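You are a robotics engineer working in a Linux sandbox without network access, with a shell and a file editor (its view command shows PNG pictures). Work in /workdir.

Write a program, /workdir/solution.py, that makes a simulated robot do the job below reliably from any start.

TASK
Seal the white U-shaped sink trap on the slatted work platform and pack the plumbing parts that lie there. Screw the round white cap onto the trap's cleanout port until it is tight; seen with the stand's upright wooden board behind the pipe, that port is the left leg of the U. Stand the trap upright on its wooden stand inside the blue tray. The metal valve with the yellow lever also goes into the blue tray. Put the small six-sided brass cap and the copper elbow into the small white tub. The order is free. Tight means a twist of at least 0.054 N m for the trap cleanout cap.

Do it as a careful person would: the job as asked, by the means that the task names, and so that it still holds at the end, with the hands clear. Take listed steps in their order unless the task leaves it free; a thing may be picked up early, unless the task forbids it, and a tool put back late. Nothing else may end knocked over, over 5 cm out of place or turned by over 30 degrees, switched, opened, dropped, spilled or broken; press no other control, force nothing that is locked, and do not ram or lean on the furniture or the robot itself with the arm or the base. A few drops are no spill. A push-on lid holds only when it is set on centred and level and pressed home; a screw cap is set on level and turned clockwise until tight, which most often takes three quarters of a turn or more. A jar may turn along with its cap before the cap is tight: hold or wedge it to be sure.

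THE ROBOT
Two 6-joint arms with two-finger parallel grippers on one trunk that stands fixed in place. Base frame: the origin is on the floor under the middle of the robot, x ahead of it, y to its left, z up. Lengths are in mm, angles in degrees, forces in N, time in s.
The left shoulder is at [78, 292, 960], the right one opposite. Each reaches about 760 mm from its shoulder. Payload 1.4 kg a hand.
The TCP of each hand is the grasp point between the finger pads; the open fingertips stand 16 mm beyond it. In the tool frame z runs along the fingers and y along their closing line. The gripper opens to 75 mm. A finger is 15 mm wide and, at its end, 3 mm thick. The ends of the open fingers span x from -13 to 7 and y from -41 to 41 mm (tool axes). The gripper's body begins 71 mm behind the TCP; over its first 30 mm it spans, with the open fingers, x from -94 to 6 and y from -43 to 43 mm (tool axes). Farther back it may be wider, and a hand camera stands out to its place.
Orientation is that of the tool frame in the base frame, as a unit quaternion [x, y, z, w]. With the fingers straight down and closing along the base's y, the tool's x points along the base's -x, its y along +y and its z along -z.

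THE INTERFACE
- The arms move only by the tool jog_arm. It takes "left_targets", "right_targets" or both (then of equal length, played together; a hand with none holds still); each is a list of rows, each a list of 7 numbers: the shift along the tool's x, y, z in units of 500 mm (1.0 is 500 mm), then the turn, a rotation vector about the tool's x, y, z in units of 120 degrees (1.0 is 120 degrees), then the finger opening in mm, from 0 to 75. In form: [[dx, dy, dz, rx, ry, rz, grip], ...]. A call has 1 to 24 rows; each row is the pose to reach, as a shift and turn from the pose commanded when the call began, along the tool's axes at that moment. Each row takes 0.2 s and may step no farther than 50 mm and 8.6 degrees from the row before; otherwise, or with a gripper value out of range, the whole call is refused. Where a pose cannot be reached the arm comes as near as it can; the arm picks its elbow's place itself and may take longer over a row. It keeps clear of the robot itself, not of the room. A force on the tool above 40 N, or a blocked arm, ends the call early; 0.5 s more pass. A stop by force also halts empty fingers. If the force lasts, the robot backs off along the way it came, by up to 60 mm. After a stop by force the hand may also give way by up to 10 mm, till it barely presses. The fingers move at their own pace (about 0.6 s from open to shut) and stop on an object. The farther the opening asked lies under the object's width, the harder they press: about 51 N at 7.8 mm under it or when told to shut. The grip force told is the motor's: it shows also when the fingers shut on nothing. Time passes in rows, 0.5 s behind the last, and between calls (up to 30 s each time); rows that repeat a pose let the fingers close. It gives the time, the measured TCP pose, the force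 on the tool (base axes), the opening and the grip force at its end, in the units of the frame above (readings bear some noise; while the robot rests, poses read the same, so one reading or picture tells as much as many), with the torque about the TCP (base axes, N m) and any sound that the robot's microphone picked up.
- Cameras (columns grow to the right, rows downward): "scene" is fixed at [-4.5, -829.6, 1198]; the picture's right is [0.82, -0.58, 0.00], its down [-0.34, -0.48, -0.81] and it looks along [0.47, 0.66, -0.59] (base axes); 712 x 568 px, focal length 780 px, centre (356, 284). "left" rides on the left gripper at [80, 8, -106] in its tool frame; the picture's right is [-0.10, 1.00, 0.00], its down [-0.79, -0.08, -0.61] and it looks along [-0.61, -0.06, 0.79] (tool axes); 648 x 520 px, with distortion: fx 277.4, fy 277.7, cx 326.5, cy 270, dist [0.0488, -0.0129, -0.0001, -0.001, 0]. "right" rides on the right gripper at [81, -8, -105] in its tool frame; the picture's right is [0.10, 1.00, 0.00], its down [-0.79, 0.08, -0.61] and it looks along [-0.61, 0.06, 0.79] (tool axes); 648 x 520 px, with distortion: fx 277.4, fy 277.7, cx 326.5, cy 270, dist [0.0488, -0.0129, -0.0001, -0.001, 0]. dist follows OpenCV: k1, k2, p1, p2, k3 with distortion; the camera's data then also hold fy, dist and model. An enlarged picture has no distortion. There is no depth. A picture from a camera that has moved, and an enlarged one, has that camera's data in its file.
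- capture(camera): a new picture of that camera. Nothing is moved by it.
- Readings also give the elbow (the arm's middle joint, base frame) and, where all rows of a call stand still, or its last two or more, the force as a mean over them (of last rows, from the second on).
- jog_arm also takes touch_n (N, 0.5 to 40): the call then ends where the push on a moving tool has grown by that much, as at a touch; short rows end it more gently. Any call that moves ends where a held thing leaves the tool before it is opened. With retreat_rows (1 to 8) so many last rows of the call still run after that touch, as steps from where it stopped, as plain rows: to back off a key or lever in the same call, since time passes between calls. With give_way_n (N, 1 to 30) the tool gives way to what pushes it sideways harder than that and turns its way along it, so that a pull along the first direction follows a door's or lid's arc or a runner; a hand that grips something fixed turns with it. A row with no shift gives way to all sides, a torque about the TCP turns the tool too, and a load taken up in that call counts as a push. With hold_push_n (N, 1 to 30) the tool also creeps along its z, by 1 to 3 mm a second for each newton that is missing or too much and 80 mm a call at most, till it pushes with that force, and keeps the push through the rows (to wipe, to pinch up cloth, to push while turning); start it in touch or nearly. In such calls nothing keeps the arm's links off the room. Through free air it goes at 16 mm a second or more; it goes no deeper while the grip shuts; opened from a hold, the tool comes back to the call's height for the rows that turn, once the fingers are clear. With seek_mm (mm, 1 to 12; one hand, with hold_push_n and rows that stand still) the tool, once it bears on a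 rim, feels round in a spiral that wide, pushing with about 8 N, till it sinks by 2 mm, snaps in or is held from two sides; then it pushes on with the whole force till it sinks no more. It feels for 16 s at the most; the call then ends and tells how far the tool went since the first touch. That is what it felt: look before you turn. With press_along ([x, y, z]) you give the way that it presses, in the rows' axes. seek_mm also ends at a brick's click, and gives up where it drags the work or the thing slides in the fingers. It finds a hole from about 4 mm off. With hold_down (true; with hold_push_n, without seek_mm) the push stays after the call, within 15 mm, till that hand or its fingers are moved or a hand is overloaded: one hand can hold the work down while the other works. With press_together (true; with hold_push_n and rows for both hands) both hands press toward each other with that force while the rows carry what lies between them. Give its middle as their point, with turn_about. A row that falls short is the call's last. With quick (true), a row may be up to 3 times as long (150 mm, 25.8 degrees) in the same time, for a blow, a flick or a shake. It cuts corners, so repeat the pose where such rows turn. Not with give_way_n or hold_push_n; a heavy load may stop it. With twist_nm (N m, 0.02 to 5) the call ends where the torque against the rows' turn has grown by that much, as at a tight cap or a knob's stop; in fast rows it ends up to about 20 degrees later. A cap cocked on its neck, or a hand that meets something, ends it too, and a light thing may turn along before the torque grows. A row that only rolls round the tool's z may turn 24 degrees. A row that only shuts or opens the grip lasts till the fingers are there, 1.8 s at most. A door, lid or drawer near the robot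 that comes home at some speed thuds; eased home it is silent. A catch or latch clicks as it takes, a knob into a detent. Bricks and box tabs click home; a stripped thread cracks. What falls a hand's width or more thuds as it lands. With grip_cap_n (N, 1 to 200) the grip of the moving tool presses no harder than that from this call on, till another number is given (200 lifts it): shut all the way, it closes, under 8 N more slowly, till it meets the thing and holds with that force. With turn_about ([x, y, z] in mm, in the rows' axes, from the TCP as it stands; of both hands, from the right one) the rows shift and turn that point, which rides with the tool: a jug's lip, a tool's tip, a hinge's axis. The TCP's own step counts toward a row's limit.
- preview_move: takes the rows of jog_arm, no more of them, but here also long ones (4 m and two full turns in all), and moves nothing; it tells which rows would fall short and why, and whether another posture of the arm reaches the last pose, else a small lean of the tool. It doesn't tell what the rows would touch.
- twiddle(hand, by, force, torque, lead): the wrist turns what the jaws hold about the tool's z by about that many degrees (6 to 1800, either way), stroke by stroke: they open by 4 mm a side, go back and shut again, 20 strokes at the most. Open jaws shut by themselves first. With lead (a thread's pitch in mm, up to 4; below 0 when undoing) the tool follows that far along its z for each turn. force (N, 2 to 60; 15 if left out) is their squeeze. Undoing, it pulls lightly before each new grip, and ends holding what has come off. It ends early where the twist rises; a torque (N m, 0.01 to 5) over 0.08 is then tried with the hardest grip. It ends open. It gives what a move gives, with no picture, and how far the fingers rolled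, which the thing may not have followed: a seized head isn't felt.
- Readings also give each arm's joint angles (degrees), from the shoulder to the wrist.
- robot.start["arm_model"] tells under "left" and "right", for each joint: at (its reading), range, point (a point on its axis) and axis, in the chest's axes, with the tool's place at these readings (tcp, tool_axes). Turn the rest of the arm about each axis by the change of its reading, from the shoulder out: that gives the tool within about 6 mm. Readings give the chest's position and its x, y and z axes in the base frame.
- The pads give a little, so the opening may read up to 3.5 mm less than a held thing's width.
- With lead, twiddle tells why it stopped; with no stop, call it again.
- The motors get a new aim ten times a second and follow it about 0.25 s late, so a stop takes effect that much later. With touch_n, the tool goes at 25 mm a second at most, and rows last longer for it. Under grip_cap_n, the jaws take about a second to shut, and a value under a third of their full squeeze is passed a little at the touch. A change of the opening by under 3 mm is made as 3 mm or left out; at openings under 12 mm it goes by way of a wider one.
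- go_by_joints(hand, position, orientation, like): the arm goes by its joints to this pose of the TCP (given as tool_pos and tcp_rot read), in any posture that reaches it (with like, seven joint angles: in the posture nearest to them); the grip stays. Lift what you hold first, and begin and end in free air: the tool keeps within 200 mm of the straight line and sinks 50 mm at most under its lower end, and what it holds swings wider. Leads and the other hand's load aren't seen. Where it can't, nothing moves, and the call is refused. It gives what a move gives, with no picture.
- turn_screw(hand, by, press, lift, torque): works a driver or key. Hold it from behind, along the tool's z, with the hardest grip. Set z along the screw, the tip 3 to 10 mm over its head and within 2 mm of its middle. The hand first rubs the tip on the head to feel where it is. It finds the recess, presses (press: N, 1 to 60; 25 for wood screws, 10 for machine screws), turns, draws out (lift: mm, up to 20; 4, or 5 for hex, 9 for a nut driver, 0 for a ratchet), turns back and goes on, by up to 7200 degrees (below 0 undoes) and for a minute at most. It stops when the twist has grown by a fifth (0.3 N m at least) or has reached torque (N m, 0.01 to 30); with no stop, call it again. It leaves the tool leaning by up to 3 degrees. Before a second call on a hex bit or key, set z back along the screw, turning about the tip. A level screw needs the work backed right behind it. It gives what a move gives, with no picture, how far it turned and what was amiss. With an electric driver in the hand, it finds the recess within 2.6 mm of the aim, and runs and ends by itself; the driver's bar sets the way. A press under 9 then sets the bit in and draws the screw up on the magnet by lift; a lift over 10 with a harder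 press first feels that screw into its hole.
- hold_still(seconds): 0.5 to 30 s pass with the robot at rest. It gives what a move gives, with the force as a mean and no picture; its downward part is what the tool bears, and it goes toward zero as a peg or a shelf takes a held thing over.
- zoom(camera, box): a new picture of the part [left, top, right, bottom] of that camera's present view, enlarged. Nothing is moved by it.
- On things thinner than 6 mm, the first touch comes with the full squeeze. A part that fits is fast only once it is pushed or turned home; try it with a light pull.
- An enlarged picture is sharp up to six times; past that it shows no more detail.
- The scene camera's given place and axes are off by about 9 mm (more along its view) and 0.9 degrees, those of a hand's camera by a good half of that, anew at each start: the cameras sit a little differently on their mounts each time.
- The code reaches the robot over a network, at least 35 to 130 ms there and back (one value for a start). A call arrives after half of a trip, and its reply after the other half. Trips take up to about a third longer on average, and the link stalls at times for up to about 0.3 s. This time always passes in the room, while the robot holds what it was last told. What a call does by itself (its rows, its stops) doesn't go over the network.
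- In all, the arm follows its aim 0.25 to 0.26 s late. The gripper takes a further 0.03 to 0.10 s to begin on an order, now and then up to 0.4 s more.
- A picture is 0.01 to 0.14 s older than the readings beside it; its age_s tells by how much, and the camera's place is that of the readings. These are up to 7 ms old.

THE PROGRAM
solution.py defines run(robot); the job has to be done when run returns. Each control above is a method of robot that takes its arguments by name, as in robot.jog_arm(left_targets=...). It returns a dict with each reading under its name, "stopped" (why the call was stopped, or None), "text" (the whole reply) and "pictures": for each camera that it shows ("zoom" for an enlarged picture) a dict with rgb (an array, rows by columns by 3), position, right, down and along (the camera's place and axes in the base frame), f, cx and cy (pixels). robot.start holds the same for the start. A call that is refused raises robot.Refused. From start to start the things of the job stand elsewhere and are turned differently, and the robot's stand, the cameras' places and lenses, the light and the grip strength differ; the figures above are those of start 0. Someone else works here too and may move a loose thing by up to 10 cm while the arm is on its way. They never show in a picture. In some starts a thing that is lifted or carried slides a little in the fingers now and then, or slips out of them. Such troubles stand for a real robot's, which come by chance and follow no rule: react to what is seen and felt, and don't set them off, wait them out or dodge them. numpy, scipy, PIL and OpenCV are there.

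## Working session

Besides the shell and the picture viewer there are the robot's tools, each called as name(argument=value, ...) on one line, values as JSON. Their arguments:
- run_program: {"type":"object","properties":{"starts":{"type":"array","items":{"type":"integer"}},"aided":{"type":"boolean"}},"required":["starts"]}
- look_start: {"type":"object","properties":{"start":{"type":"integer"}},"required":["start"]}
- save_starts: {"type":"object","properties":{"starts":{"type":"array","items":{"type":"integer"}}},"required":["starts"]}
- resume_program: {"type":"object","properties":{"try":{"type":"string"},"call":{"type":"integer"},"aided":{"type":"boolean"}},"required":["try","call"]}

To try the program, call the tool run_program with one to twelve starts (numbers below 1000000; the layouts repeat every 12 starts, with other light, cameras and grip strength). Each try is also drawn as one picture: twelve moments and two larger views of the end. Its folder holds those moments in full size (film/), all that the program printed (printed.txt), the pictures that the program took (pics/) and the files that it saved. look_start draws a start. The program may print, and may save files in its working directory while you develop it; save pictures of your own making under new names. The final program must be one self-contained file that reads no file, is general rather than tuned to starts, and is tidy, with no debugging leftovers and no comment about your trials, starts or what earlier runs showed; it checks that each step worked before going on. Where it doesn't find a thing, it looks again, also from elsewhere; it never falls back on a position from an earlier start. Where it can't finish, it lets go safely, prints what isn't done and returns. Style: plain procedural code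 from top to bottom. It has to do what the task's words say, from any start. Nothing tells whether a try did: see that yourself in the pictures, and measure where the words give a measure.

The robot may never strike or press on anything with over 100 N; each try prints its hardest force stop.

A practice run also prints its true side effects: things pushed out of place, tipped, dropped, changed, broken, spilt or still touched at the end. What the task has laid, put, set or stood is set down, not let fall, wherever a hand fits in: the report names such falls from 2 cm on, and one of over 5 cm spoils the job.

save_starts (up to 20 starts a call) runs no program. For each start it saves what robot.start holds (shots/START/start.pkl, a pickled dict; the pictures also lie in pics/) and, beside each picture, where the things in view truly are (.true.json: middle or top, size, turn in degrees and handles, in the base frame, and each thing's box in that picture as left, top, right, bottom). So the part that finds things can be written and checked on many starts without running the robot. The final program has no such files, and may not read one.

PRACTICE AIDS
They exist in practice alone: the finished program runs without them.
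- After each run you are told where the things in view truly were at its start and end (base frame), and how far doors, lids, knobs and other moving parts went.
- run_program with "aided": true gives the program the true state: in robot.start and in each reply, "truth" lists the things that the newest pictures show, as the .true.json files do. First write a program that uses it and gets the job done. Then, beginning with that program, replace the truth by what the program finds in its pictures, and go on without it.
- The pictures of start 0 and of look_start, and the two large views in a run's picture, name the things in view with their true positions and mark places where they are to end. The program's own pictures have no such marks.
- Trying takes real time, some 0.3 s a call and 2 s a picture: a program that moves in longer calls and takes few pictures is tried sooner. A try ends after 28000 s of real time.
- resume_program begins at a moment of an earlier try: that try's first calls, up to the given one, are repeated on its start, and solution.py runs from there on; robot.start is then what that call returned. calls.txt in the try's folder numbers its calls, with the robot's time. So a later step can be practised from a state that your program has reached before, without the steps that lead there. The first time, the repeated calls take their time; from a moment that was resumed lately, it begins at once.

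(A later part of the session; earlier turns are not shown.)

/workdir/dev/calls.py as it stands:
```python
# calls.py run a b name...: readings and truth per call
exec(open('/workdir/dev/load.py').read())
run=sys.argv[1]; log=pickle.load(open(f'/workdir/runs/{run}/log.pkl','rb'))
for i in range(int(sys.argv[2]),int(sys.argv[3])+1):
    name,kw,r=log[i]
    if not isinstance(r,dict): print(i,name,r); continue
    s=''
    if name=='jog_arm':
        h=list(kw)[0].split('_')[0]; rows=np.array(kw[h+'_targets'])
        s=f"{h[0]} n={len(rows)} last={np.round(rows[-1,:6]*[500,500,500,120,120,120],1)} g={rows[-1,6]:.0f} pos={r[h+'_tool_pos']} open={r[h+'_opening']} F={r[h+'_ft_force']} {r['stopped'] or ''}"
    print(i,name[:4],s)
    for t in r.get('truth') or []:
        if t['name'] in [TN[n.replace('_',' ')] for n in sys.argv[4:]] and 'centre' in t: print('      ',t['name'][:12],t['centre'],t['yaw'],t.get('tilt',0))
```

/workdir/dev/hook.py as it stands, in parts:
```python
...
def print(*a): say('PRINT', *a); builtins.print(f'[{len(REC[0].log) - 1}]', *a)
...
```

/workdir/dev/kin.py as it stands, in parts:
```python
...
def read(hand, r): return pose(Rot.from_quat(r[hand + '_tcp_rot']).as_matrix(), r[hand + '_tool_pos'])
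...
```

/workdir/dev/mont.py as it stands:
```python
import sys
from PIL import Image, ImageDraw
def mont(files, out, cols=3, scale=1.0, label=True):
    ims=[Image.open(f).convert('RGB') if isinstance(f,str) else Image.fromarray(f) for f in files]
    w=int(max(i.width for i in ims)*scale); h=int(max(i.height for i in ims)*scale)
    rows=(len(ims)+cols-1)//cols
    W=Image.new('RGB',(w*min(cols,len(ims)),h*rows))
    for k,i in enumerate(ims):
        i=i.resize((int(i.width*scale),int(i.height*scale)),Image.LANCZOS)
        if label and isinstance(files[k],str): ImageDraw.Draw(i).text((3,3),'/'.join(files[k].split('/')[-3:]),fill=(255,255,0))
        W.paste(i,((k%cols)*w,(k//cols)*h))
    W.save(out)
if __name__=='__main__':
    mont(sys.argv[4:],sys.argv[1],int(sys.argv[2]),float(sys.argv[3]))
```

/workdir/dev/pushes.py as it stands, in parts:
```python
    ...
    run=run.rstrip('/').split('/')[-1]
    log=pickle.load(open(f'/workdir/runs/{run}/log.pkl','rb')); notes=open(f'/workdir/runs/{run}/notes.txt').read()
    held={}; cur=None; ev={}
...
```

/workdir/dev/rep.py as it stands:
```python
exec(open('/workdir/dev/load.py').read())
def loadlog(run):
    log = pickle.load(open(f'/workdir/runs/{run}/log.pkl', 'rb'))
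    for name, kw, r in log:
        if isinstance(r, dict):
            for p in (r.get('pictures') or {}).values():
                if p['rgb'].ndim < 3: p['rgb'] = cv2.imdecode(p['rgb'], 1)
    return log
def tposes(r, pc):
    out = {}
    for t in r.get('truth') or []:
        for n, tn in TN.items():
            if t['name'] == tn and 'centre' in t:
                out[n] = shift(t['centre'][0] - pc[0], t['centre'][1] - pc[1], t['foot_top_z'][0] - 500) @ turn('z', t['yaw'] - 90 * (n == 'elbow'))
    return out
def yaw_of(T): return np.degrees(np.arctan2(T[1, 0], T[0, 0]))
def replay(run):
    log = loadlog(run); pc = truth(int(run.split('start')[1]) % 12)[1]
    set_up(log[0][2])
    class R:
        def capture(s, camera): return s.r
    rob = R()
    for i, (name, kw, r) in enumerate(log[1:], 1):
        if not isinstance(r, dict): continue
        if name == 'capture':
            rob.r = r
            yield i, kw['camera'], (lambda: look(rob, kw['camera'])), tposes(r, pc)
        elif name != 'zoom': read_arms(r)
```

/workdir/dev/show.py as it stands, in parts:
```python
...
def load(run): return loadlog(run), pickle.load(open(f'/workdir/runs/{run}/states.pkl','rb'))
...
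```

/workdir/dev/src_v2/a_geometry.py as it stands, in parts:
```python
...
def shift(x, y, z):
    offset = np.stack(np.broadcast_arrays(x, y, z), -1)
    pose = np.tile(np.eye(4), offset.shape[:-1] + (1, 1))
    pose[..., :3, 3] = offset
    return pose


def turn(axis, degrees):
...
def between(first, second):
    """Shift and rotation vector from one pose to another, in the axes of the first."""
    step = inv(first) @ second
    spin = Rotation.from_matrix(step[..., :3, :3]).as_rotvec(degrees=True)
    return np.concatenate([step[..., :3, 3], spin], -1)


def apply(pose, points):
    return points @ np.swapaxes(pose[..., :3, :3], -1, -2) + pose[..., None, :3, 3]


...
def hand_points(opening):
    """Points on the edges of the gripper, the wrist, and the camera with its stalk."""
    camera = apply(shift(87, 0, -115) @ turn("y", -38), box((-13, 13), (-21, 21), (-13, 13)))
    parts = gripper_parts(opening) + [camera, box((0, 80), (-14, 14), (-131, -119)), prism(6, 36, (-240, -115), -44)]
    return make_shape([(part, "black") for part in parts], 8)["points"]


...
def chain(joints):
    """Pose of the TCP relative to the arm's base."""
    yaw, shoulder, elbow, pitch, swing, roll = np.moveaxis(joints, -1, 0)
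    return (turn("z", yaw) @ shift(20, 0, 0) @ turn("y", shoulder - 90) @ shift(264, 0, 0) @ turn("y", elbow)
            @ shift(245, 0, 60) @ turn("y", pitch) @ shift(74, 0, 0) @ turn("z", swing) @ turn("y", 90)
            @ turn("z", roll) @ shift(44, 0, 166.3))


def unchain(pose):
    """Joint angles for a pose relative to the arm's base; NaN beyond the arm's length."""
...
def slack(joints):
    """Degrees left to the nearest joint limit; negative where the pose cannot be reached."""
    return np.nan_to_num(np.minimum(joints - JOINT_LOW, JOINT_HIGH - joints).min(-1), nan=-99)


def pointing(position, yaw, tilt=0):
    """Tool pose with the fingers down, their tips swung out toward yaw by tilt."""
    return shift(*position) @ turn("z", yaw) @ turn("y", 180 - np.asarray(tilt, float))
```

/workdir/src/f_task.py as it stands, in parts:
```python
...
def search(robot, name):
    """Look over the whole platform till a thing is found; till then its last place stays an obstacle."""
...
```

resume_program(try="018_start44", call=50, aided=true)

```text
start 44: the program ran to its end; ended at 120 s after 7 calls; force stops 0; side effects: test cap is still touched; pin tub is still touched; picture: runs/020_start44/film.png
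truly, at the start (base frame, mm): sink trap middle [501.0, -59.0, 565.0], turned -76.0 degrees; parts tray top [556.0, -377.0, 503.0], turned 115.0 degrees; brass test cap middle [362.0, 195.0, 510.0], turned -170.0 degrees; small white tub middle [555.0, 302.0, 525.0], turned -110.0 degrees; copper elbow middle [444.0, 212.0, 512.0], turned -148.0 degrees; ball valve middle [583.0, 105.0, 522.0], turned 32.0 degrees; parts tray middle [556.0, -377.0, 530.0], turned 115.0 degrees; trap cleanout cap middle [420.0, 80.0, 509.0], turned 0.0 degrees; ball valve lever middle [596.0, 113.0, 548.0], turned to 0.0 degrees (shut 90.0, open 0.0); work platform middle [503.0, -1.0, 460.0], turned 90.0 degrees
truly, at the end (base frame, mm): sink trap middle [501.0, -59.0, 565.0], turned -76.0 degrees; parts tray top [556.0, -377.0, 503.0], turned 115.0 degrees; brass test cap middle [534.0, 281.0, 520.0], turned -112.0 degrees; small white tub middle [555.0, 302.0, 525.0], turned -110.0 degrees; copper elbow middle [554.0, 321.0, 516.0], turned -95.0 degrees; ball valve middle [583.0, 105.0, 522.0], turned 32.0 degrees; parts tray middle [556.0, -377.0, 530.0], turned 115.0 degrees; ball valve lever middle [596.0, 113.0, 548.0], turned to 0.0 degrees (shut 90.0, open 0.0); trap cleanout cap middle [420.0, 80.0, 509.0], turned 0.0 degrees; work platform middle [503.0, -1.0, 460.0], turned 90.0 degrees; work platform far legs middle [505.0, 600.0, 240.0], turned to -0.0 degrees (shut 0.0, open 104.0)
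truly, parts that move: ball valve lever turns from 90 (shut) to 0 (open) degrees: 0 at the start, 0 to 0 on the way, 0 at the end; work platform far legs turns from 0 (shut) to 104 (open) degrees: -0 at the start, -0 to -0 on the way, -0 at the end
down 113.4 [538.8, 280.8, 561.3] [0.2, 93.7, 0.0, 43.0, 43.4, 97.9, 69.3] [1.5, -0.2, -1.0] [([537.0, 281.0, 553.0], -112.0, 0), ([555.0, 302.0, 525.0], -110.0, 0)]
down 114.4 [540.3, 281.0, 548.4] [0.1, 97.7, 0.0, 37.6, 44.8, 97.9, 69.3] [-0.5, 1.1, 1.0] [([538.0, 281.0, 541.0], -112.0, 0), ([555.0, 302.0, 525.0], -110.0, 0)]
down 115.5 [539.4, 281.2, 537.8] [0.1, 100.9, 0.0, 33.4, 46.1, 97.9, 69.3] [-5.2, -0.5, 3.5] [([536.0, 281.0, 531.0], -112.0, 0), ([555.0, 302.0, 525.0], -110.0, 0)]
down 116.5 [541.9, 280.5, 529.8] [0.2, 104.1, 0.0, 28.5, 47.3, 97.9, 69.3] [5.4, 0.8, -1.0] [([539.0, 281.0, 524.0], -112.0, 0), ([555.0, 302.0, 525.0], -110.0, 0)]
down 117.6 [541.6, 280.6, 526.9] [0.2, 105.7, 0.0, 25.8, 48.6, 97.9, 69.3] [2.7, 0.1, -1.7] [([536.0, 281.0, 521.0], -112.0, 0), ([555.0, 302.0, 525.0], -110.0, 0)]
still 118.7 [539.7, 280.7, 525.7] [0.2, 105.7, 0.0, 26.2, 48.4, 97.9, 69.3] [3.5, -0.6, -1.6] [([534.0, 281.0, 520.0], -112.0, 0), ([555.0, 302.0, 525.0], -110.0, 0)]
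still 119.8 [539.7, 280.7, 525.6] [0.2, 105.7, 0.0, 26.2, 48.4, 97.9, 69.3] [3.5, 0.8, -1.2] [([534.0, 281.0, 520.0], -112.0, 0), ([555.0, 302.0, 525.0], -110.0, 0)]
```

```bash
cd /workdir
grep -H "PRINT Trouble\|SLID" runs/01[678]_*/notes.txt | sed 's/runs\///; s/\/notes.txt//' | cut -c1-170; python dev/pushes.py runs/017_* runs/018_* | cut -c1-420
```

```text
016_start13:[71 159s] PRINT Trouble: the valve has to be taken another way
016_start13:[84 206s] PRINT Trouble: the valve has to be taken another way
016_start13:[95 249s] PRINT Trouble: the valve has to be taken another way
016_start13:[106 292s] PRINT Trouble: the valve has to be taken another way
016_start14:[68 154s] PRINT Trouble: the valve is not where it was
016_start19:[100 231s] PRINT Trouble: the valve is not where it was
016_start19:[116 284s] PRINT Trouble: the right arm was held up (stopped in row 6 (right hand): the held thing left the tool; the commanded pose is now the measured one)
016_start19:[283 625s] PRINT Trouble: there is no way to put the trap down as planned
016_start19:[342 733s] PRINT Trouble: there is no way to put the trap down as planned
016_start19:[401 842s] PRINT Trouble: there is no way to put the trap down as planned
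016_start19:[460 949s] PRINT Trouble: there is no way to put the trap down as planned
016_start19:[519 1057s] PRINT Trouble: there is no way to put the trap down as planned
016_start19:[578 1165s] PRINT Trouble: there is no way to put the trap down as planned
016_start19:[639 1275s] PRINT Trouble: there is no way to put the trap down as planned
016_start19:[708 1408s] PRINT Trouble: there is no way to put the trap down as planned
016_start19:[768 1516s] PRINT Trouble: there is no way to put the trap down as planned
016_start19:[828 1623s] PRINT Trouble: there is no way to put the trap down as planned
016_start19:[888 1731s] PRINT Trouble: there is no way to put the trap down as planned
016_start19:[949 1840s] PRINT Trouble: there is no way to put the trap down as planned
016_start19:[1011 1950s] PRINT Trouble: there is no way to put the trap down as planned
016_start19:[1070 2056s] PRINT Trouble: there is no way to put the trap down as planned
017_start24:[64 126s] PRINT Trouble: the brass cap has to be taken another way
017_start24:[73 148s] PRINT Trouble: the brass cap has to be taken another way
017_start24:[322 719s] PRINT Trouble: the valve is not found
017_start24:[364 842s] PRINT Trouble: the valve is not found
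017_start24:[406 966s] PRINT Trouble: the valve is not found
017_start27:[28 66s] PRINT Trouble: the left arm was held up (stopped in row 4 (left hand): the held thing left the tool; the commanded pose is now the measured one)
017_start29:[49 99s] PRINT Trouble: the fingers have not got hold of the brass cap
017_start29:[86 168s] PRINT Trouble: the brass cap is not where it was
017_start31:[111 253s] PRINT Trouble: the white cap has to be taken another way
017_start31:[200 428s] PRINT Trouble: the trap has to be taken another way
017_start31:[206 440s] PRINT Trouble: the trap has to be taken another way
017_start34:[32 69s] PRINT Trouble: the left arm was held up (stopped in row 6 (left hand): the held thing left the tool; the commanded pose is now the measured one)
018_start37:[74 178s] PRINT Trouble: the right arm was held up (stopped in row 6 (right hand): the held thing left the tool; the commanded pose is now the measured one)
018_start37:[92 224s] PRINT Trouble: the right arm was held up (stopped in row 6 (right hand): the held thing left the tool; the commanded pose is now the measured one)
018_start40:[52 108s] SLID brass cap [-4.3 -0.2  4. ] [-0.   2.2  0. ]
018_start41:[45 105s] PRINT Trouble: the elbow is not where it was
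018_start44:[60 145s] PRINT Trouble: the valve has to be taken another way
018_start46:[43 96s] PRINT Trouble: the left arm was held up (None)
018_start46:[58 126s] PRINT Trouble: the left arm was held up (stopped in row 5 (left hand): the held thing left the tool; the commanded pose is now the measured one)
018_start46:[95 216s] PRINT Trouble: the valve has to be taken another way
018_start46:[107 258s] PRINT Trouble: the valve is not where it was
018_start46:[153 366s] PRINT Trouble: the valve is not where it was
018_start46:[215 507s] PRINT Trouble: no arm can take the white cap to its place
017_start24 36R elbow [-1,2,-7,6,-1] | 55R brass [-4,1,0,1,0] | 63 brass [38,-69,0,29,0] | 112R brass [0,0,-6,0,0] | 137R valve [2,1,-1,1,-5]
017_start25 35R elbow [2,3,-14,3,-8] | 55R brass [1,2,-13,2,-1]
017_start26 35R elbow [1,0,-6,0,-1] | 42 brass [-37,33,0,2,0] | 43 brass [-8,6,0,-1,0] | 44 brass [-5,5,0,1,0] | 59R brass [0,-1,-10,0,0]
017_start27 28R brass [-27,13,-64,139,-2] | 90R brass [0,0,-6,0,0] | 134 valve [-4,1,0,2,1]
017_start28 60R brass [0,3,-6,0,-1]
017_start29 49 brass [13,8,0,-25,0] | 65 brass [4,3,2,-19,8] | 77 tub [16,17,0,-3,0] | 77 elbow [18,25,0,-6,0] | 78R brass [-3,4,-19,-14,-20] | 78 tub [-8,0,0,-5,0] | 78 elbow [-9,-5,0,-5,0]
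017_start30 35R elbow [3,2,-7,-11,-2] | 53R brass [0,0,-5,0,0]
017_start31 39R elbow [-2,1,-14,0,-1] | 61R brass [0,0,-9,0,-1] | 80R valve [-1,0,-3,-2,-7] | 102R valve [-5,0,-5,0,-1] | 103 tray [-4,1,0,-1,0]
017_start32 58R brass [0,0,-12,0,-1]
017_start33 54R brass [-1,0,-6,0,0]
017_start34 23 elbow [31,-56,0,8,0] | 74R brass [0,0,-13,0,-1] | 106R valve [-1,2,-7,0,1]
017_start35 24 elbow [2,0,0,5,2] | 34R elbow [2,0,-2,1,-7] | 35R elbow [-2,1,1,0,9] | 53R brass [0,0,-6,0,-1] | 95 tray [-6,-1,0,0,0]
018_start36 35R elbow [0,0,-16,0,-1] | 54R brass [1,0,-8,1,-1] | 102R valve [1,2,-1,1,-5]
018_start37 34R brass [-2,2,-10,4,-4] | 56R elbow [2,0,-6,0,-7] | 57R elbow [-3,0,1,3,9] | 65 valve [-57,21,0,-19,0] | 92R valve [-2,-1,0,11,0]
018_start38 41 valve [-57,-3,0,12,0] | 45 brass [0,0,0,-10,1] | 55R brass [0,0,-11,0,-1] | 148 trap [12,1,0,1,0]
018_start39 33R elbow [0,-1,-4,-5,-1] | 51R brass [-1,0,-14,0,-1] | 101R valve [0,-2,-1,0,-5]
018_start40 21 elbow [19,-53,1,4,1] | 22 elbow [0,1,0,1,6] | 37R elbow [-2,0,-1,0,-7] | 59R brass [1,0,-9,0,-3]
018_start41 44 elbow [26,65,0,6,0] | 86R brass [1,-24,-24,46,90]
018_start42 56R brass [-1,0,-4,0,0] | 98R valve [-3,1,-6,0,0]
018_start43 37R elbow [0,0,-14,0,-2] | 54R brass [-2,0,-10,0,-2] | 99R valve [-6,0,-6,0,1]
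018_start44 52R brass [-27,1,-14,-3,-3] | 52 tub [-9,-1,0,-6,0] | 52 elbow [-5,-1,0,-4,0] | 53R brass [-18,5,0,-4,0] | 53 tub [-19,4,0,-5,0] | 53 elbow [-15,3,0,-4,0]
018_start45 54R brass [0,0,-4,1,-1]
018_start46 58R brass [25,-38,-20,14,0] | 84R brass [0,0,-5,0,-2] | 106 valve [-56,64,0,16,0] | 179R valve [-1,0,-4,0,0] | 180R valve [-2,-1,-12,-3,0]
018_start47 33R elbow [1,1,-5,-1,-7] | 34R elbow [-2,0,1,2,9] | 52R brass [1,0,-7,0,-1]
```

```bash
cd /workdir; sed -n 8,30p runs/018_start46/notes.txt | cut -c1-260; python dev/lag.py 018_start46 40 48 | cut -c1-200; python - <<'E'
import pickle
log=pickle.load(open('/workdir/runs/018_start46/log.pkl','rb'))
print(log[43][2]['text'][:700])
E
```

```text
[30 65s] look l (-38,395,96;-117)  tub | tub=0.87(-41,397,1;153)
[30 65s] place (-29,385,4;153) (-14,3,3;-0)
[34 73s] LET GO elbow (-30,384,2;153) 23.4
[39 82s] look l (-29,383,200;-150)  elbow | tub=1.07 valve=1.13 elbow=1.33(-28,385,3;154)
[39 82s] TAKE brass cap left w 26 tilt 15 cost 122 -> tub
[43 96s] EXTRA {'left hand out of reach, approached as far as the arm can': "row 4 (row 4: the arm would meet the robot's body; short by 16.0 mm and 0.0 degrees)"}
[43 96s] PRINT Trouble: the left arm was held up (None)
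[47 102s] look l (-128,385,201;60)  elbow | tub=0.94 valve=0.67 elbow=1.48(-29,382,3;154) brass=1.03
[47 102s] TAKE brass cap left w 26 tilt 0 cost 147 -> None
[52 115s] look l (-151,308,77;-155)  brass cap | tub?=0.34 valve=1.22 elbow?=0.49 brass=1.15(-149,308,0;32)
[56 122s] held 25.1 57.6 [0.2 0.  1.6]
[58 126s] EXTRA {'stopped': 'stopped in row 5 (left hand): the held thing left the tool; the commanded pose is now the measured one', 'stopped in row 5 (left hand)': 'the held thing left the tool; the commanded pose is now the measured one'}
[58 126s] PRINT Trouble: the left arm was held up (stopped in row 5 (left hand): the held thing left the tool; the commanded pose is now the measured one)
[60 127s] LET GO None  0.0
[65 137s] look l (-31,383,199;-150)  elbow | tub=1.06 valve=1.11 elbow=1.30(-27,386,0;154)
[67 140s] look l (-112,285,199;-180)  brass cap | trap=0.96 tub=1.03 valve=1.08 elbow=1.37 brass=1.08(-125,271,0;47)
[67 140s] TAKE brass cap left w 26 tilt 10 cost 89 -> tub
[72 153s] look l (-124,274,78;47)  brass cap | brass=1.09(-125,272,0;46)
[75 159s] held 25.1 57.9 [0.6 0.  0.4]
[80 169s] look l (-67,407,104;152)  tub | tub=1.05(-40,392,2;153) elbow=1.30
[80 169s] place (-68,403,12;153) (29,3,11;-0)
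[83 176s] LET GO brass cap (-69,403,10;153) 25.1
[88 185s] look l (-20,354,199;121)  brass cap | tub=1.08 valve=1.17 elbow=1.41 brass=0.83(-68,402,3;34)
40 l 3 j [ -7.  41. 122.  -2.  12. -33.] dc [0. 0. 0. 0. 0. 0.] dj [-0.02  0.   -0.09  0.12  0.04 -0.11] res [-0.24  0.7   0.26  0.12  0.45 -0.3 ]
41 l 24 j [-30.  37. 140. -10.  13.  59.] dc [-23.87  -3.56  18.78  -7.28   2.13  91.55] dj [-23.36  -3.76  18.46  -7.31   1.18  91.83] res [ 0.27  0.5  -0.06  0.09 -0.5  -0.02]
42 l 21 j [-43.  35. 151. -14.  14. 110.] dc [-13.09  -1.93  10.18  -3.97   0.74  51.14] dj [-13.3   -1.92  10.08  -4.06   0.9   50.7 ] res [ 0.07  0.51 -0.16 -0.   -0.34 -0.45]
43 l 8 j [-44.  53. 147. -27.  14. 109.] dc [ -0.46  36.82 -13.73 -21.96   0.03  -1.07] dj [ -0.38  17.4   -4.   -13.     0.1   -0.28] res [  0.14 -18.91   9.58   8.95  -0.28   0.34]
45 l 5 j [-43.  35. 151. -13.  14. 110.] dc [  0.41 -17.91   4.48  13.16   0.33   0.51] dj [  0.34 -17.33   4.13  13.17   0.08   0.45] res [-0.01  0.55 -0.38  0.07 -0.25 -0.11]
46 l 10 j [-16.  33. 143.   2.  -0. 106.] dc [ 27.26  -2.31  -8.87  15.71 -14.75  -4.4 ] dj [ 27.05  -2.4   -8.02  15.33 -14.19  -3.95] res [-0.22  0.46  0.47 -0.3   0.31  0.34]
48 l 3 j [-16.  33. 143.   2.  -0. 106.] dc [-0.  0.  0.  0.  0. -0.] dj [-0.01 -0.01 -0.05  0.06  0.   -0.01] res [-0.23  0.45  0.42 -0.24  0.31  0.33]
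time_s: 96.1
left_tool_pos: [296.6, 185.2, 648.1]
left_tcp_rot: [0.961, 0.239, 0.138, -0.011]
left_ft_force: [-0.3, 0.2, 2.8]
left_wrist_torque: [-0.02, 0.07, -0.04]
left_opening: 44.5
left_finger_force: 0.2
left_joint angles: [43.7, 52.5, 0.0, 146.6, -26.7, 104.0, -109.3]
left_elbow: [226.1, 140.9, 1120.8]
left hand out of reach, approached as far as the arm can: row 4 (row 4: the arm would meet the robot's body; short by 16.0 mm and 0.0 degrees)
right_tool_pos: [252.9, -412.6, 832.3]
right_tcp_rot: [0.263, 0.965, -0.002, 0.001]
right_ft_force: [1.1, 0.0, -0.3]
right_wrist_torque: [-0.05, -0.03, -0.01]
right_opening: 75.0
right_finger_force: 0.1
right_joint angles: [-30.2, 9.2, 0.0, 130.5, 
```

```bash
cd /workdir; cat src/a_geometry.py > solution.py; cat >> solution.py <<'E'

import re, pickle
def run(robot):
    r=robot.start; out=[]
    for hand,side in (('left',1),):
        base=shift(60,300*side,960)
        for y in (0,100,180,260):
            for z in (530,620,720):
                for yaw,tilt in ((0,0),(90,0),(180,0),(-90,0),(200,-15),(0,30),(-60,30),(-120,0)):
                    P=pointing((400,y*side,z),yaw,tilt)
                    j=unchain(inv(base)@P)
                    if slack(j)<2: continue
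                    now=shift(*r[hand+'_tool_pos']); now[:3,:3]=Rotation.from_quat(r[hand+'_tcp_rot']).as_matrix()
                    j0=unchain(inv(base)@now)
                    way=[base@chain(j0+(j-j0)*s) for s in (0.25,0.5,0.75)]
                    xs=np.arange(400,190,-10)
                    poses=np.array(way+[pointing((x,y*side,z),yaw,tilt) for x in xs])
                    rows=between(now,poses)/np.repeat([500,120],3)
                    try: t=robot.preview_move(**{hand+'_targets':np.c_[rows,[75]*len(rows)].tolist()})['text']
                    except robot.Refused as e: t='REF '+str(e)
                    out.append((hand,y,z,yaw,tilt,poses,t))
    pickle.dump(out,open('probe.pkl','wb'))
    print(out[0][-1][:600]); print(out[10][-1][:600])
E
```

```text
(no output)
```

run_program(starts=[0], aided=true)

```text
start 0: the program ran to its end; ended at 4 s after 69 calls; force stops 0; side effects: none; picture: runs/021_start0/film.png
truly, at the start (base frame, mm): sink trap middle [451.0, -105.0, 565.0], turned -79.0 degrees; parts tray top [581.0, -391.0, 503.0], turned -78.0 degrees; brass test cap middle [356.0, 226.0, 510.0], turned 83.0 degrees; small white tub middle [636.0, 260.0, 525.0], turned 179.0 degrees; copper elbow middle [371.0, 144.0, 512.0], turned -54.0 degrees; ball valve middle [564.0, 124.0, 522.0], turned -19.0 degrees; parts tray middle [581.0, -391.0, 530.0], turned -78.0 degrees; trap cleanout cap middle [420.0, 30.0, 509.0], turned 0.0 degrees; ball valve lever middle [578.0, 119.0, 548.0], turned to 0.0 degrees (shut 90.0, open 0.0); work platform middle [503.0, -51.0, 460.0], turned 90.0 degrees
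truly, at the end (base frame, mm): sink trap middle [451.0, -105.0, 565.0], turned -79.0 degrees; parts tray top [581.0, -391.0, 503.0], turned -78.0 degrees; brass test cap middle [356.0, 226.0, 510.0], turned 83.0 degrees; small white tub middle [636.0, 260.0, 525.0], turned 179.0 degrees; copper elbow middle [371.0, 144.0, 512.0], turned -54.0 degrees; ball valve middle [564.0, 124.0, 522.0], turned -19.0 degrees; parts tray middle [581.0, -391.0, 530.0], turned -78.0 degrees; trap cleanout cap middle [420.0, 30.0, 509.0], turned 0.0 degrees; ball valve lever middle [578.0, 119.0, 548.0], turned to 0.0 degrees (shut 90.0, open 0.0); work platform middle [503.0, -51.0, 460.0], turned 90.0 degrees
truly, parts that move: ball valve lever turns from 90 (shut) to 0 (open) degrees: 0 at the start, 0 to 0 on the way, 0 at the end
every row is in reach
left hand would fall short: row 19, 20, 21, 22, 23, 24 (row 19: the arm would meet the robot's body; short by 4.0 mm and 0.0 degrees; no clear posture reaches the last pose from here; it does with the tool turned by [-13.0, 23.0, -15.0] degrees about the base axes)
```

```bash
cd /workdir; python - <<'E'
exec(open('/workdir/dev/load.py').read())
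import re
out=pickle.load(open('/workdir/runs/021_start0/probe.pkl','rb'))
base=shift(60,300,960)
for hand,y,z,yaw,tilt,poses,t in out:
    m=re.search(r"\(row (\d+): ([^;]*); short by ([\d.]+)",t)
    if not m or 'body' not in m[2]: continue
    P=poses[int(m[1])-1]@np.eye(4); P[0,3]+=float(m[3]); j=unchain(inv(base)@P)
    wrist=(P@[-44,0,-166.3,1])[:3]; heel=apply(P,hand_points(75)); k=heel[:,0].argmin()
    el=(base@turn('z',j[0])@shift(20,0,0)@turn('y',j[1]-90)@shift(264,0,0))[:3,3]
    fa=(base@turn('z',j[0])@shift(20,0,0)@turn('y',j[1]-90)@shift(264,0,0)@turn('y',j[2])@shift(245,0,60))[:3,3]
    print(y,z,yaw,tilt,'row',m[1],'x',P[0,3].round(),'wrist',wrist.round(),'minx',heel[k].round(),'fore',fa.round(),'j',j.round())
E
```

```text
0 530 -90 0 row 24 x 209.0 wrist [209. -44. 696.] minx [148.   4. 601.] fore [209. -44. 770.] j [-67.  80.  91.   8.  -0.  23.]
0 530 200 -15 row 16 x 285.0 wrist [205. -29. 679.] minx [155. -43. 742.] fore [204. -28. 753.] j [-66.  83.  93.   3.  15.  94.]
0 530 0 30 row 19 x 259.0 wrist [214.   0. 696.] minx [109.  17. 579.] fore [205.  17. 768.] j [-63.  78. 107. -19.  26. -59.]
0 530 -60 30 row 20 x 244.0 wrist [221.  39. 696.] minx [152. 118. 583.] fore [202.  70. 760.] j [-58.  79. 117. -46.  -1.   2.]
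0 530 -120 0 row 22 x 230.0 wrist [208. -38. 696.] minx [131. -51. 596.] fore [208. -38. 770.] j [-66.  80.  93.   7.  -0.  54.]
0 620 -90 0 row 24 x 212.0 wrist [212. -44. 786.] minx [152.   4. 691.] fore [212. -44. 860.] j [-66.  63. 102.  15.  -0.  24.]
0 620 200 -15 row 15 x 294.0 wrist [214. -29. 769.] minx [164. -43. 832.] fore [213. -28. 843.] j [-65.  65. 105.   9.  15.  95.]
0 620 0 30 row 18 x 266.0 wrist [221.   0. 786.] minx [116.  17. 669.] fore [212.  17. 857.] j [-62.  58. 118. -12.  26. -58.]
0 620 -60 30 row 19 x 254.0 wrist [231.  39. 786.] minx [162. 118. 673.] fore [211.  70. 850.] j [-57.  58. 129. -36.  -2.   3.]
0 620 -120 0 row 21 x 234.0 wrist [212. -38. 786.] minx [135. -51. 686.] fore [212. -38. 860.] j [-66.  62. 104.  14.  -0.  54.]
0 720 0 0 row 18 x 267.0 wrist [311.   0. 886.] minx [162.  17. 837.] fore [311.  -0. 960.] j [-50.  47. 102.  31.   0. -50.]
0 720 -90 0 row 24 x 208.0 wrist [208. -44. 886.] minx [148.   4. 791.] fore [208. -44. 960.] j [-67.  45. 107.  28.  -0.  23.]
0 720 200 -15 row 17 x 280.0 wrist [200. -29. 869.] minx [150. -43. 932.] fore [199. -28. 943.] j [-67.  45. 112.  22.  15.  93.]
0 720 0 30 row 14 x 306.0 wrist [261.   0. 886.] minx [156.  17. 769.] fore [248.  19. 956.] j [-56.  40. 118.   4.  25. -52.]
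0 720 -60 30 row 21 x 238.0 wrist [215.  39. 886.] minx [146. 118. 773.] fore [197.  71. 950.] j [-59.  33. 137. -20.  -0.   1.]
0 720 -120 0 row 20 x 245.0 wrist [223. -38. 886.] minx [146. -51. 786.] fore [223. -38. 960.] j [-64.  45. 107.  28.  -0.  56.]
100 530 -90 0 row 24 x 206.0 wrist [206.  56. 696.] minx [146. 104. 601.] fore [206.  56. 770.] j [-59.  76. 116. -12.  -0.  31.]
100 530 0 30 row 19 x 262.0 wrist [217. 100. 696.] minx [112. 117. 579.] fore [202. 120. 766.] j [-52.  78. 127. -45.  23. -48.]
100 530 -60 30 row 20 x 245.0 wrist [222. 139. 696.] minx [153. 218. 583.] fore [197. 164. 761.] j [-45.  82. 132. -63.  -8.  13.]
100 530 -120 0 row 22 x 228.0 wrist [206.  62. 696.] minx [129.  49. 596.] fore [206.  62. 770.] j [-58.  76. 117. -13.  -0.  62.]
100 620 -90 0 row 24 x 212.0 wrist [212.  56. 786.] minx [152. 104. 691.] fore [212.  56. 860.] j [-58.  56. 127.  -3.  -0.  32.]
100 620 0 30 row 18 x 273.0 wrist [228. 100. 786.] minx [123. 117. 669.] fore [211. 120. 855.] j [-50.  56. 139. -35.  23. -46.]
100 620 -60 30 row 19 x 259.0 wrist [236. 139. 786.] minx [167. 218. 673.] fore [210. 163. 851.] j [-42.  58. 145. -52.  -9.  15.]
100 620 -120 0 row 21 x 234.0 wrist [212.  62. 786.] minx [135.  49. 686.] fore [212.  62. 860.] j [-57.  56. 128.  -4.  -0.  63.]
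100 720 0 0 row 18 x 267.0 wrist [311. 100. 886.] minx [162. 117. 837.] fore [311. 100. 960.] j [-39.  37. 122.  20.   0. -39.]
100 720 -90 0 row 24 x 208.0 wrist [208.  56. 886.] minx [148. 104. 791.] fore [208.  56. 960.] j [-59.  33. 132.  15.  -0.  31.]
100 720 0 30 row 14 x 306.0 wrist [261. 100. 886.] minx [156. 117. 769.] fore [241. 120. 955.] j [-45.  31. 140. -13.  21. -41.]
100 720 -60 30 row 21 x 238.0 wrist [215. 139. 886.] minx [146. 218. 773.] fore [190. 165. 951.] j [-46.  26. 156. -31.  -7.  12.]
100 720 -120 0 row 20 x 245.0 wrist [223.  62. 886.] minx [146.  49. 786.] fore [223.  62. 960.] j [-56.  33. 131.  15.  -0.  64.]
180 530 -90 0 row 24 x 204.0 wrist [204. 136. 696.] minx [144. 184. 601.] fore [204. 136. 770.] j [-49.  78. 130. -27.  -0.  41.]
180 530 0 30 row 18 x 268.0 wrist [223. 180. 696.] minx [118. 197. 579.] fore [198. 198. 763.] j [-36.  84. 136. -65.  17. -33.]
180 530 -60 30 row 20 x 248.0 wrist [225. 219. 696.] minx [156. 298. 583.] fore [197. 233. 763.] j [-26.  86. 139. -71. -16.  30.]
180 530 -120 0 row 22 x 227.0 wrist [205. 142. 696.] minx [128. 129. 596.] fore [205. 142. 770.] j [-47.  78. 130. -28.  -0.  73.]
180 620 90 0 row 24 x 210.0 wrist [210. 224. 786.] minx [150. 176. 691.] fore [210. 224. 860.] j [ -27.   58.  153.  -31.    0. -117.]
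180 620 -90 0 row 24 x 211.0 wrist [211. 136. 786.] minx [150. 184. 691.] fore [211. 136. 860.] j [-47.  55. 142. -17.  -0.  43.]
180 620 0 30 row 17 x 282.0 wrist [237. 180. 786.] minx [132. 197. 669.] fore [211. 198. 853.] j [-34.  59. 150. -54.  16. -30.]
180 620 -60 30 row 19 x 262.0 wrist [239. 219. 786.] minx [170. 298. 673.] fore [211. 232. 853.] j [-24.  60. 153. -58. -17.  32.]
180 620 -120 0 row 21 x 234.0 wrist [212. 142. 786.] minx [135. 129. 686.] fore [212. 142. 860.] j [-46.  55. 143. -18.  -0.  74.]
180 720 0 0 row 18 x 267.0 wrist [311. 180. 886.] minx [162. 197. 837.] fore [311. 180. 960.] j [-26.  32. 134.  14.   0. -26.]
180 720 90 0 row 24 x 208.0 wrist [208. 224. 886.] minx [148. 176. 791.] fore [208. 224. 960.] j [ -27.   21.  161.   -2.    0. -117.]
180 720 -90 0 row 24 x 208.0 wrist [208. 136. 886.] minx [148. 184. 791.] fore [208. 136. 960.] j [-48.  26. 148.   6.  -0.  42.]
180 720 0 30 row 14 x 306.0 wrist [261. 180. 886.] minx [156. 197. 769.] fore [233. 197. 952.] j [-31.  26. 153. -26.  15. -27.]
180 720 -60 30 row 21 x 239.0 wrist [216. 219. 886.] minx [147. 298. 773.] fore [188. 234. 953.] j [-27.  23. 166. -35. -16.  29.]
180 720 -120 0 row 20 x 245.0 wrist [223. 142. 886.] minx [146. 129. 786.] fore [223. 142. 960.] j [-44.  27. 147.   7.  -0.  76.]
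260 530 -90 0 row 24 x 204.0 wrist [204. 216. 696.] minx [144. 264. 601.] fore [204. 216. 770.] j [-30.  82. 138. -41.  -0.  60.]
260 530 0 30 row 17 x 275.0 wrist [230. 260. 696.] minx [125. 277. 579.] fore [195. 268. 761.] j [-13.  89. 140. -78.   7. -12.]
260 530 -60 30 row 21 x 243.0 wrist [220. 299. 696.] minx [151. 378. 583.] fore [200. 299. 767.] j [ -0.  87. 142. -65. -26.  56.]
260 530 -120 0 row 22 x 225.0 wrist [203. 222. 696.] minx [126. 209. 596.] fore [203. 222. 770.] j [-29.  83. 139. -42.  -0.  91.]
260 620 90 0 row 24 x 209.0 wrist [209. 304. 786.] minx [148. 256. 691.] fore [209. 304. 860.] j [  2.  60. 157. -37.   0. -88.]
260 620 -90 0 row 24 x 210.0 wrist [210. 216. 786.] minx [150. 264. 691.] fore [210. 216. 860.] j [-29.  57. 153. -30.  -0.  61.]
260 620 0 30 row 16 x 289.0 wrist [244. 260. 786.] minx [139. 277. 669.] fore [208. 268. 850.] j [-12.  63. 155. -67.   6. -11.]
260 620 -60 30 row 20 x 251.0 wrist [228. 299. 786.] minx [159. 378. 673.] fore [208. 299. 857.] j [ -0.  61. 157. -54. -26.  56.]
260 620 -120 0 row 22 x 233.0 wrist [211. 222. 786.] minx [134. 209. 686.] fore [211. 222. 860.] j [-27.  57. 153. -30.  -0.  93.]
260 720 0 0 row 18 x 267.0 wrist [311. 260. 886.] minx [162. 277. 837.] fore [311. 260. 960.] j [ -9.  29. 140.  11.   0.  -9.]
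260 720 90 0 row 24 x 208.0 wrist [208. 304. 886.] minx [148. 256. 791.] fore [208. 304. 960.] j [  2.  19. 165.  -4.   0. -88.]
260 720 -90 0 row 24 x 208.0 wrist [208. 216. 886.] minx [148. 264. 791.] fore [208. 216. 960.] j [-30.  21. 160.  -1.  -0.  60.]
260 720 0 30 row 14 x 306.0 wrist [261. 260. 886.] minx [156. 277. 769.] fore [225. 267. 950.] j [-11.  25. 160. -35.   6. -10.]
260 720 -60 30 row 21 x 239.0 wrist [216. 299. 886.] minx [147. 378. 773.] fore [196. 299. 957.] j [ -0.  20. 168. -24. -26.  56.]
260 720 -120 0 row 20 x 245.0 wrist [223. 222. 886.] minx [146. 209. 786.] fore [223. 222. 960.] j [-26.  22. 158.   0.  -0.  94.]
```

```bash
cd /workdir; sed -n 1,32p runs/018_start41/notes.txt | cut -c1-200; sed -n 1,4p runs/018_start46/notes.txt | cut -c1-250
```

```text
[6 6s] look r (-57,-314,251;169)   | tray=1.06(-36,-313,-0;117) trap=1.02(94,-48,0;110) tub?=0.62(145,9,-0;40) white?=0.66(138,88,-0;-8)
[8 12s] look r (-57,-105,250;-160)   | tray=0.91 trap=1.06 tub=1.01(121,311,0;157) white=0.97(-83,90,-0;1) valve=1.13(19,161,-0;-135) elbow=1.09(-127,225,0;147) brass=1.14(-144,145,0;47)
[15 25s] look l (-57,344,252;176)   | tub=1.06 white=0.98 valve=1.17 elbow=1.00(-128,211,-0;146) brass=1.14
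[17 29s] look l (-80,136,248;148)   | trap=0.97 tub=1.05 white=0.99 valve=1.09 elbow=0.70 brass=0.86
[18 35s] TAKE brass cap left w 26 tilt 0 cost 314 -> None
[23 53s] look l (-144,142,77;109)  brass cap | trap?=0.37 white=0.98 valve=1.16 elbow=1.13 brass=1.17(-144,143,0;49)
[26 59s] held 25.2 59.7 [0.3 0.  0.4]
[31 67s] look l (-52,252,46;60)   | valve=1.26 elbow?=0.37
[31 67s] place (-49,252,0;0) (-49,252,0;0)
[33 71s] LET GO brass cap (-48,251,0;-0) 24.9
[38 80s] look l (-46,252,200;90)  brass cap | trap=0.93 tub?=0.45 white=0.93 valve=1.08 elbow=1.05 brass=1.18(-51,251,0;4)
[40 84s] look l (62,313,199;60)  tub | tub=1.06(114,316,1;66) white=0.97 valve=0.70 elbow=0.74 brass=1.10
[40 84s] TAKE elbow left w 25 tilt 40 cost 299 -> tub
[45 105s] look l (-131,238,74;-125)  elbow | tub=0.87 valve=1.29 elbow?=0.37(-103,301,-0;122) brass=1.08
[45 105s] PRINT Trouble: the elbow is not where it was
[48 111s] look l (-125,221,202;-120)  elbow | tub=1.03 valve=1.16 elbow=1.01(-102,289,0;152) brass=1.04
[48 111s] TAKE elbow left w 25 tilt 34 cost 320 -> tub
[52 124s] look l (-106,304,74;-118)  elbow | tub=0.85 elbow=1.19(-102,287,0;152) brass=1.02
[55 130s] held 23.5 59.9 [1.2 0.  0.5]
[60 141s] look l (111,310,96;157)  tub | trap=0.63 tub=0.97(115,310,1;-114) valve=0.89
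[60 141s] place (102,300,4;66) (18,-6,3;180)
[64 149s] LET GO elbow (103,300,4;66) 23.5
[69 160s] look l (53,251,199;90)  elbow | trap?=0.39 tub=1.04 white=0.89 valve=0.98 elbow=1.39(101,299,3;65) brass=1.09
[69 160s] TAKE brass cap left w 26 tilt 45 cost 340 -> tub
[74 174s] look l (-56,246,76;-123)  brass cap | tub=0.86 valve=1.13 brass=1.12(-53,253,0;59)
[78 182s] held 25.2 60.2 [0.2 0.  0. ]
[83 194s] look l (104,310,118;111)  tub | trap=0.86 tub=0.93(114,316,1;66) white=0.99 valve=1.20 elbow=1.51
[83 194s] place (111,303,34;-69) (14,3,33;45)
[85 200s] LET GO brass cap (108,304,31;-69) 25.2
[90 208s] look l (59,306,200;90)  brass cap | tub=1.02 white=0.94 valve=1.03 elbow=1.35 brass?=0.62(112,274,0;37)
[90 208s] glimpse brass cap (109,278,20;51)
[92 211s] look l (7,255,199;120)  brass cap | trap=0.76 tub=0.93 white=0.93 valve=1.14 elbow=1.44 brass=0.88(112,274,0;7)
[6 6s] look r (-57,-304,245;160)   | tray=1.09(85,-225,0;8) trap=1.09(58,7,0;42) tub?=0.56(140,9,0;42) white=0.90(88,49,-0;12)
[8 12s] look r (-62,-98,249;-166)   | tray=1.11 trap=1.07 tub=0.96(-39,402,0;152) valve?=0.42(74,163,0;87) elbow=0.89(-79,230,0;137) brass?=0.42(80,207,-0;-2)
[15 24s] look l (-57,361,251;172)   | tub=1.07(-42,370,0;153) valve?=0.51(-168,312,-0;130) elbow=0.95(-78,201,-0;142) brass=1.09(-149,288,0;26)
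[17 29s] look l (-69,136,248;140)   | trap=1.02 valve=1.10(110,206,-0;-158) elbow=0.92
```

```bash
cd /workdir; python dev/show.py 018_start41 8 15 17 40 && python dev/calls.py 018_start41 15 15 tub; python dev/calls.py 018_start41 40 40 tub
```

```text
15 capt 
       small white  [618.0, 257.0, 525.0] -114.0 0
40 capt 
       small white  [618.0, 257.0, 525.0] -114.0 0
```

View /workdir/m.png

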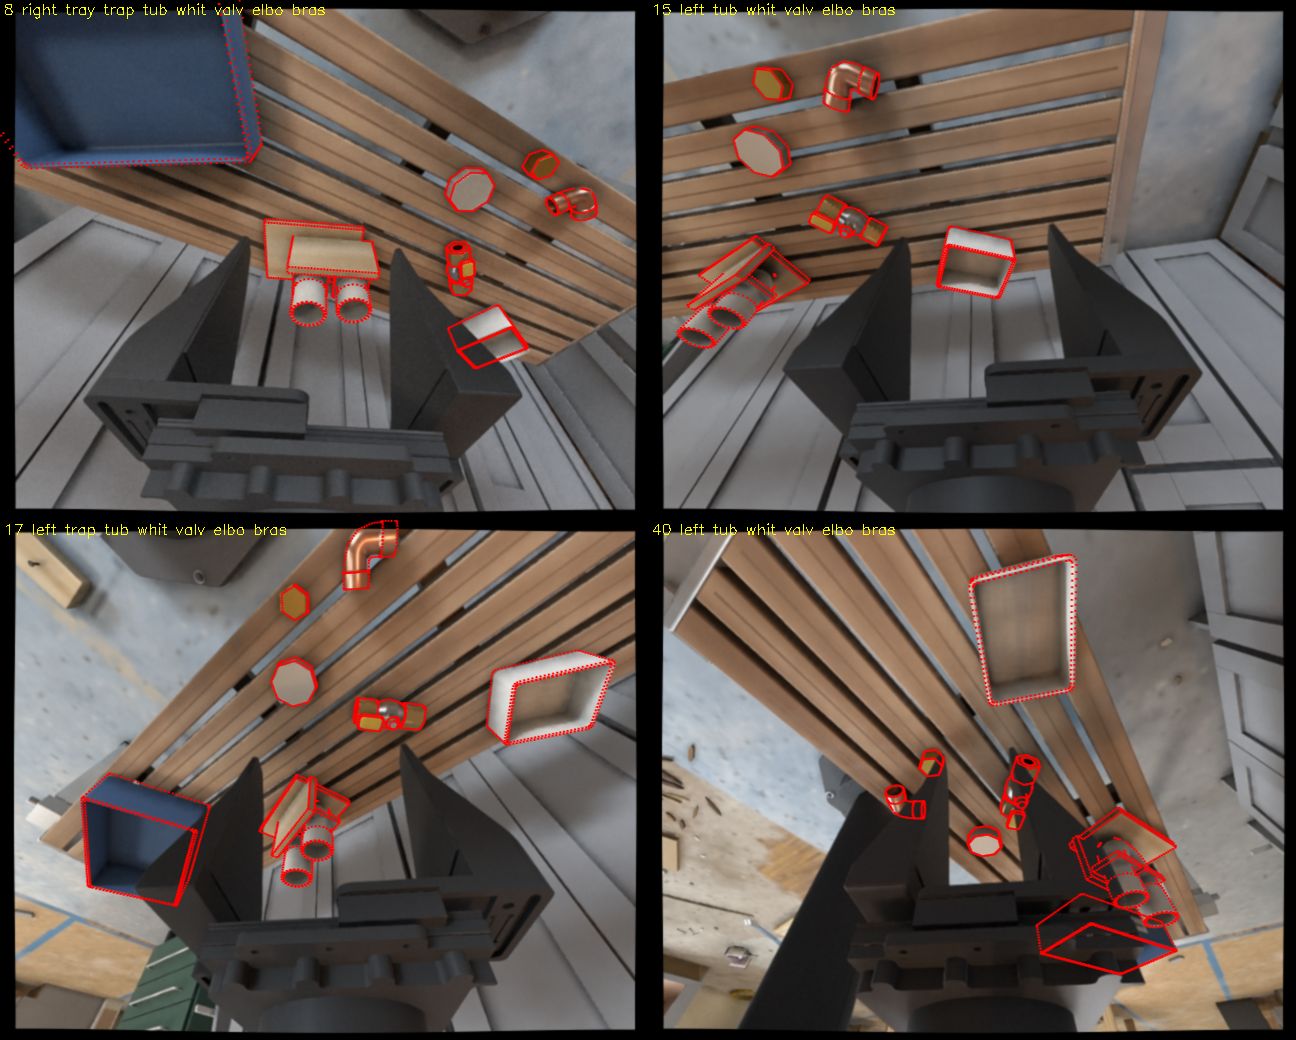

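```bash
cd /workdir; for a in "016_start19 113 116 valve" "017_start27 25 28 brass_cap" "017_start34 29 32 elbow" "018_start37 71 74 valve" "018_start37 89 92 valve" "018_start46 56 58 brass_cap"; do echo == $a; python dev/calls.py $a | cut -c1-150 | sed 's/last=.*g=/g=/; s/F=.*//' | paste - - | cut -c1-170; done
```

```text
== 016_start19 113 116 valve
113 jog_ r n=5 g=53 pos=[463.9, 94.7, 561.9] open=53.0 	       ball valve [460.0, 97.0, 522.0] -135.0 0
114 jog_ r n=9 g=53 pos=[462.9, 94.3, 526.2] open=53.0 	       ball valve [460.0, 97.0, 522.0] -135.0 0
115 jog_ r n=3 g=0 pos=[462.8, 93.2, 525.0] open=32.8 	       ball valve [459.0, 98.0, 522.0] -135.0 0
116 jog_ r n=6 g=0 pos=[474.0, 104.0, 558.0] open=0.0 	       ball valve [457.0, 96.0, 522.0] -136.0 0
== 017_start27 25 28 brass_cap
25 jog_ l n=3 g=0 pos=[436.2, 227.6, 518.9] open=28.5 	       brass test c [437.0, 230.0, 510.0] -55.0 0
26 jog_ l n=6 g=0 pos=[433.8, 227.9, 536.6] open=28.5 	       brass test c [434.0, 230.0, 520.0] -55.0 2
27 jog_ l n=24 g=0 pos=[543.3, 295.7, 590.9] open=28.5 	       brass test c [543.0, 293.0, 574.0] 60.0 2
28 jog_ l n=12 g=0 pos=[559.6, 315.9, 599.2] open=0.0 	       brass test c [516.0, 306.0, 510.0] -161.0 0
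== 017_start34 29 32 elbow
29 jog_ l n=3 g=43 pos=[401.2, 56.8, 525.1] open=43.2 	       copper elbow [407.0, 52.0, 512.0] -122.0 0
30 jog_ l n=3 g=43 pos=[400.0, 55.4, 525.3] open=43.2 	       copper elbow [407.0, 52.0, 512.0] -122.0 0
31 jog_ l n=3 g=0 pos=[399.4, 54.8, 525.0] open=23.2 	       copper elbow [406.0, 52.0, 513.0] -121.0 0
32 jog_ l n=6 g=0 pos=[403.0, 52.2, 550.2] open=0.0 	       copper elbow [406.0, 52.0, 512.0] -122.0 0
== 018_start37 71 74 valve
71 jog_ r n=4 g=45 pos=[477.7, 51.1, 554.8] open=45.0 	       ball valve [508.0, 71.0, 522.0] 37.0 0
72 jog_ r n=8 g=45 pos=[477.4, 51.9, 519.9] open=45.0 	       ball valve [508.0, 71.0, 522.0] 37.0 0
73 jog_ r n=3 g=0 pos=[477.9, 50.6, 519.3] open=25.7 	       ball valve [508.0, 73.0, 522.0] 38.0 0
74 jog_ r n=6 g=0 pos=[489.4, 60.2, 552.0] open=0.0 	       ball valve [509.0, 75.0, 522.0] 34.0 0
== 018_start37 89 92 valve
89 jog_ r n=3 g=45 pos=[476.8, 56.3, 556.8] open=45.0 	       ball valve [509.0, 75.0, 522.0] 34.0 0
90 jog_ r n=8 g=45 pos=[476.8, 57.3, 522.4] open=45.0 	       ball valve [509.0, 75.0, 522.0] 34.0 0
91 jog_ r n=3 g=0 pos=[476.7, 57.3, 522.4] open=25.7 	       ball valve [509.0, 76.0, 522.0] 33.0 0
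92 jog_ r n=6 g=0 pos=[487.5, 65.3, 554.9] open=0.0 	       ball valve [507.0, 75.0, 522.0] 44.0 0
== 018_start46 56 58 brass_cap
56 jog_ l n=3 g=0 pos=[302.7, 189.4, 520.5] open=25.1 	       brass test c [305.0, 195.0, 510.0] -28.0 0
57 jog_ l n=6 g=0 pos=[301.6, 190.3, 540.6] open=25.1 	       brass test c [303.0, 196.0, 530.0] -28.0 0
58 jog_ l n=8 g=0 pos=[339.0, 112.1, 542.0] open=0.0 	       brass test c [328.0, 158.0, 510.0] -14.0 0
```

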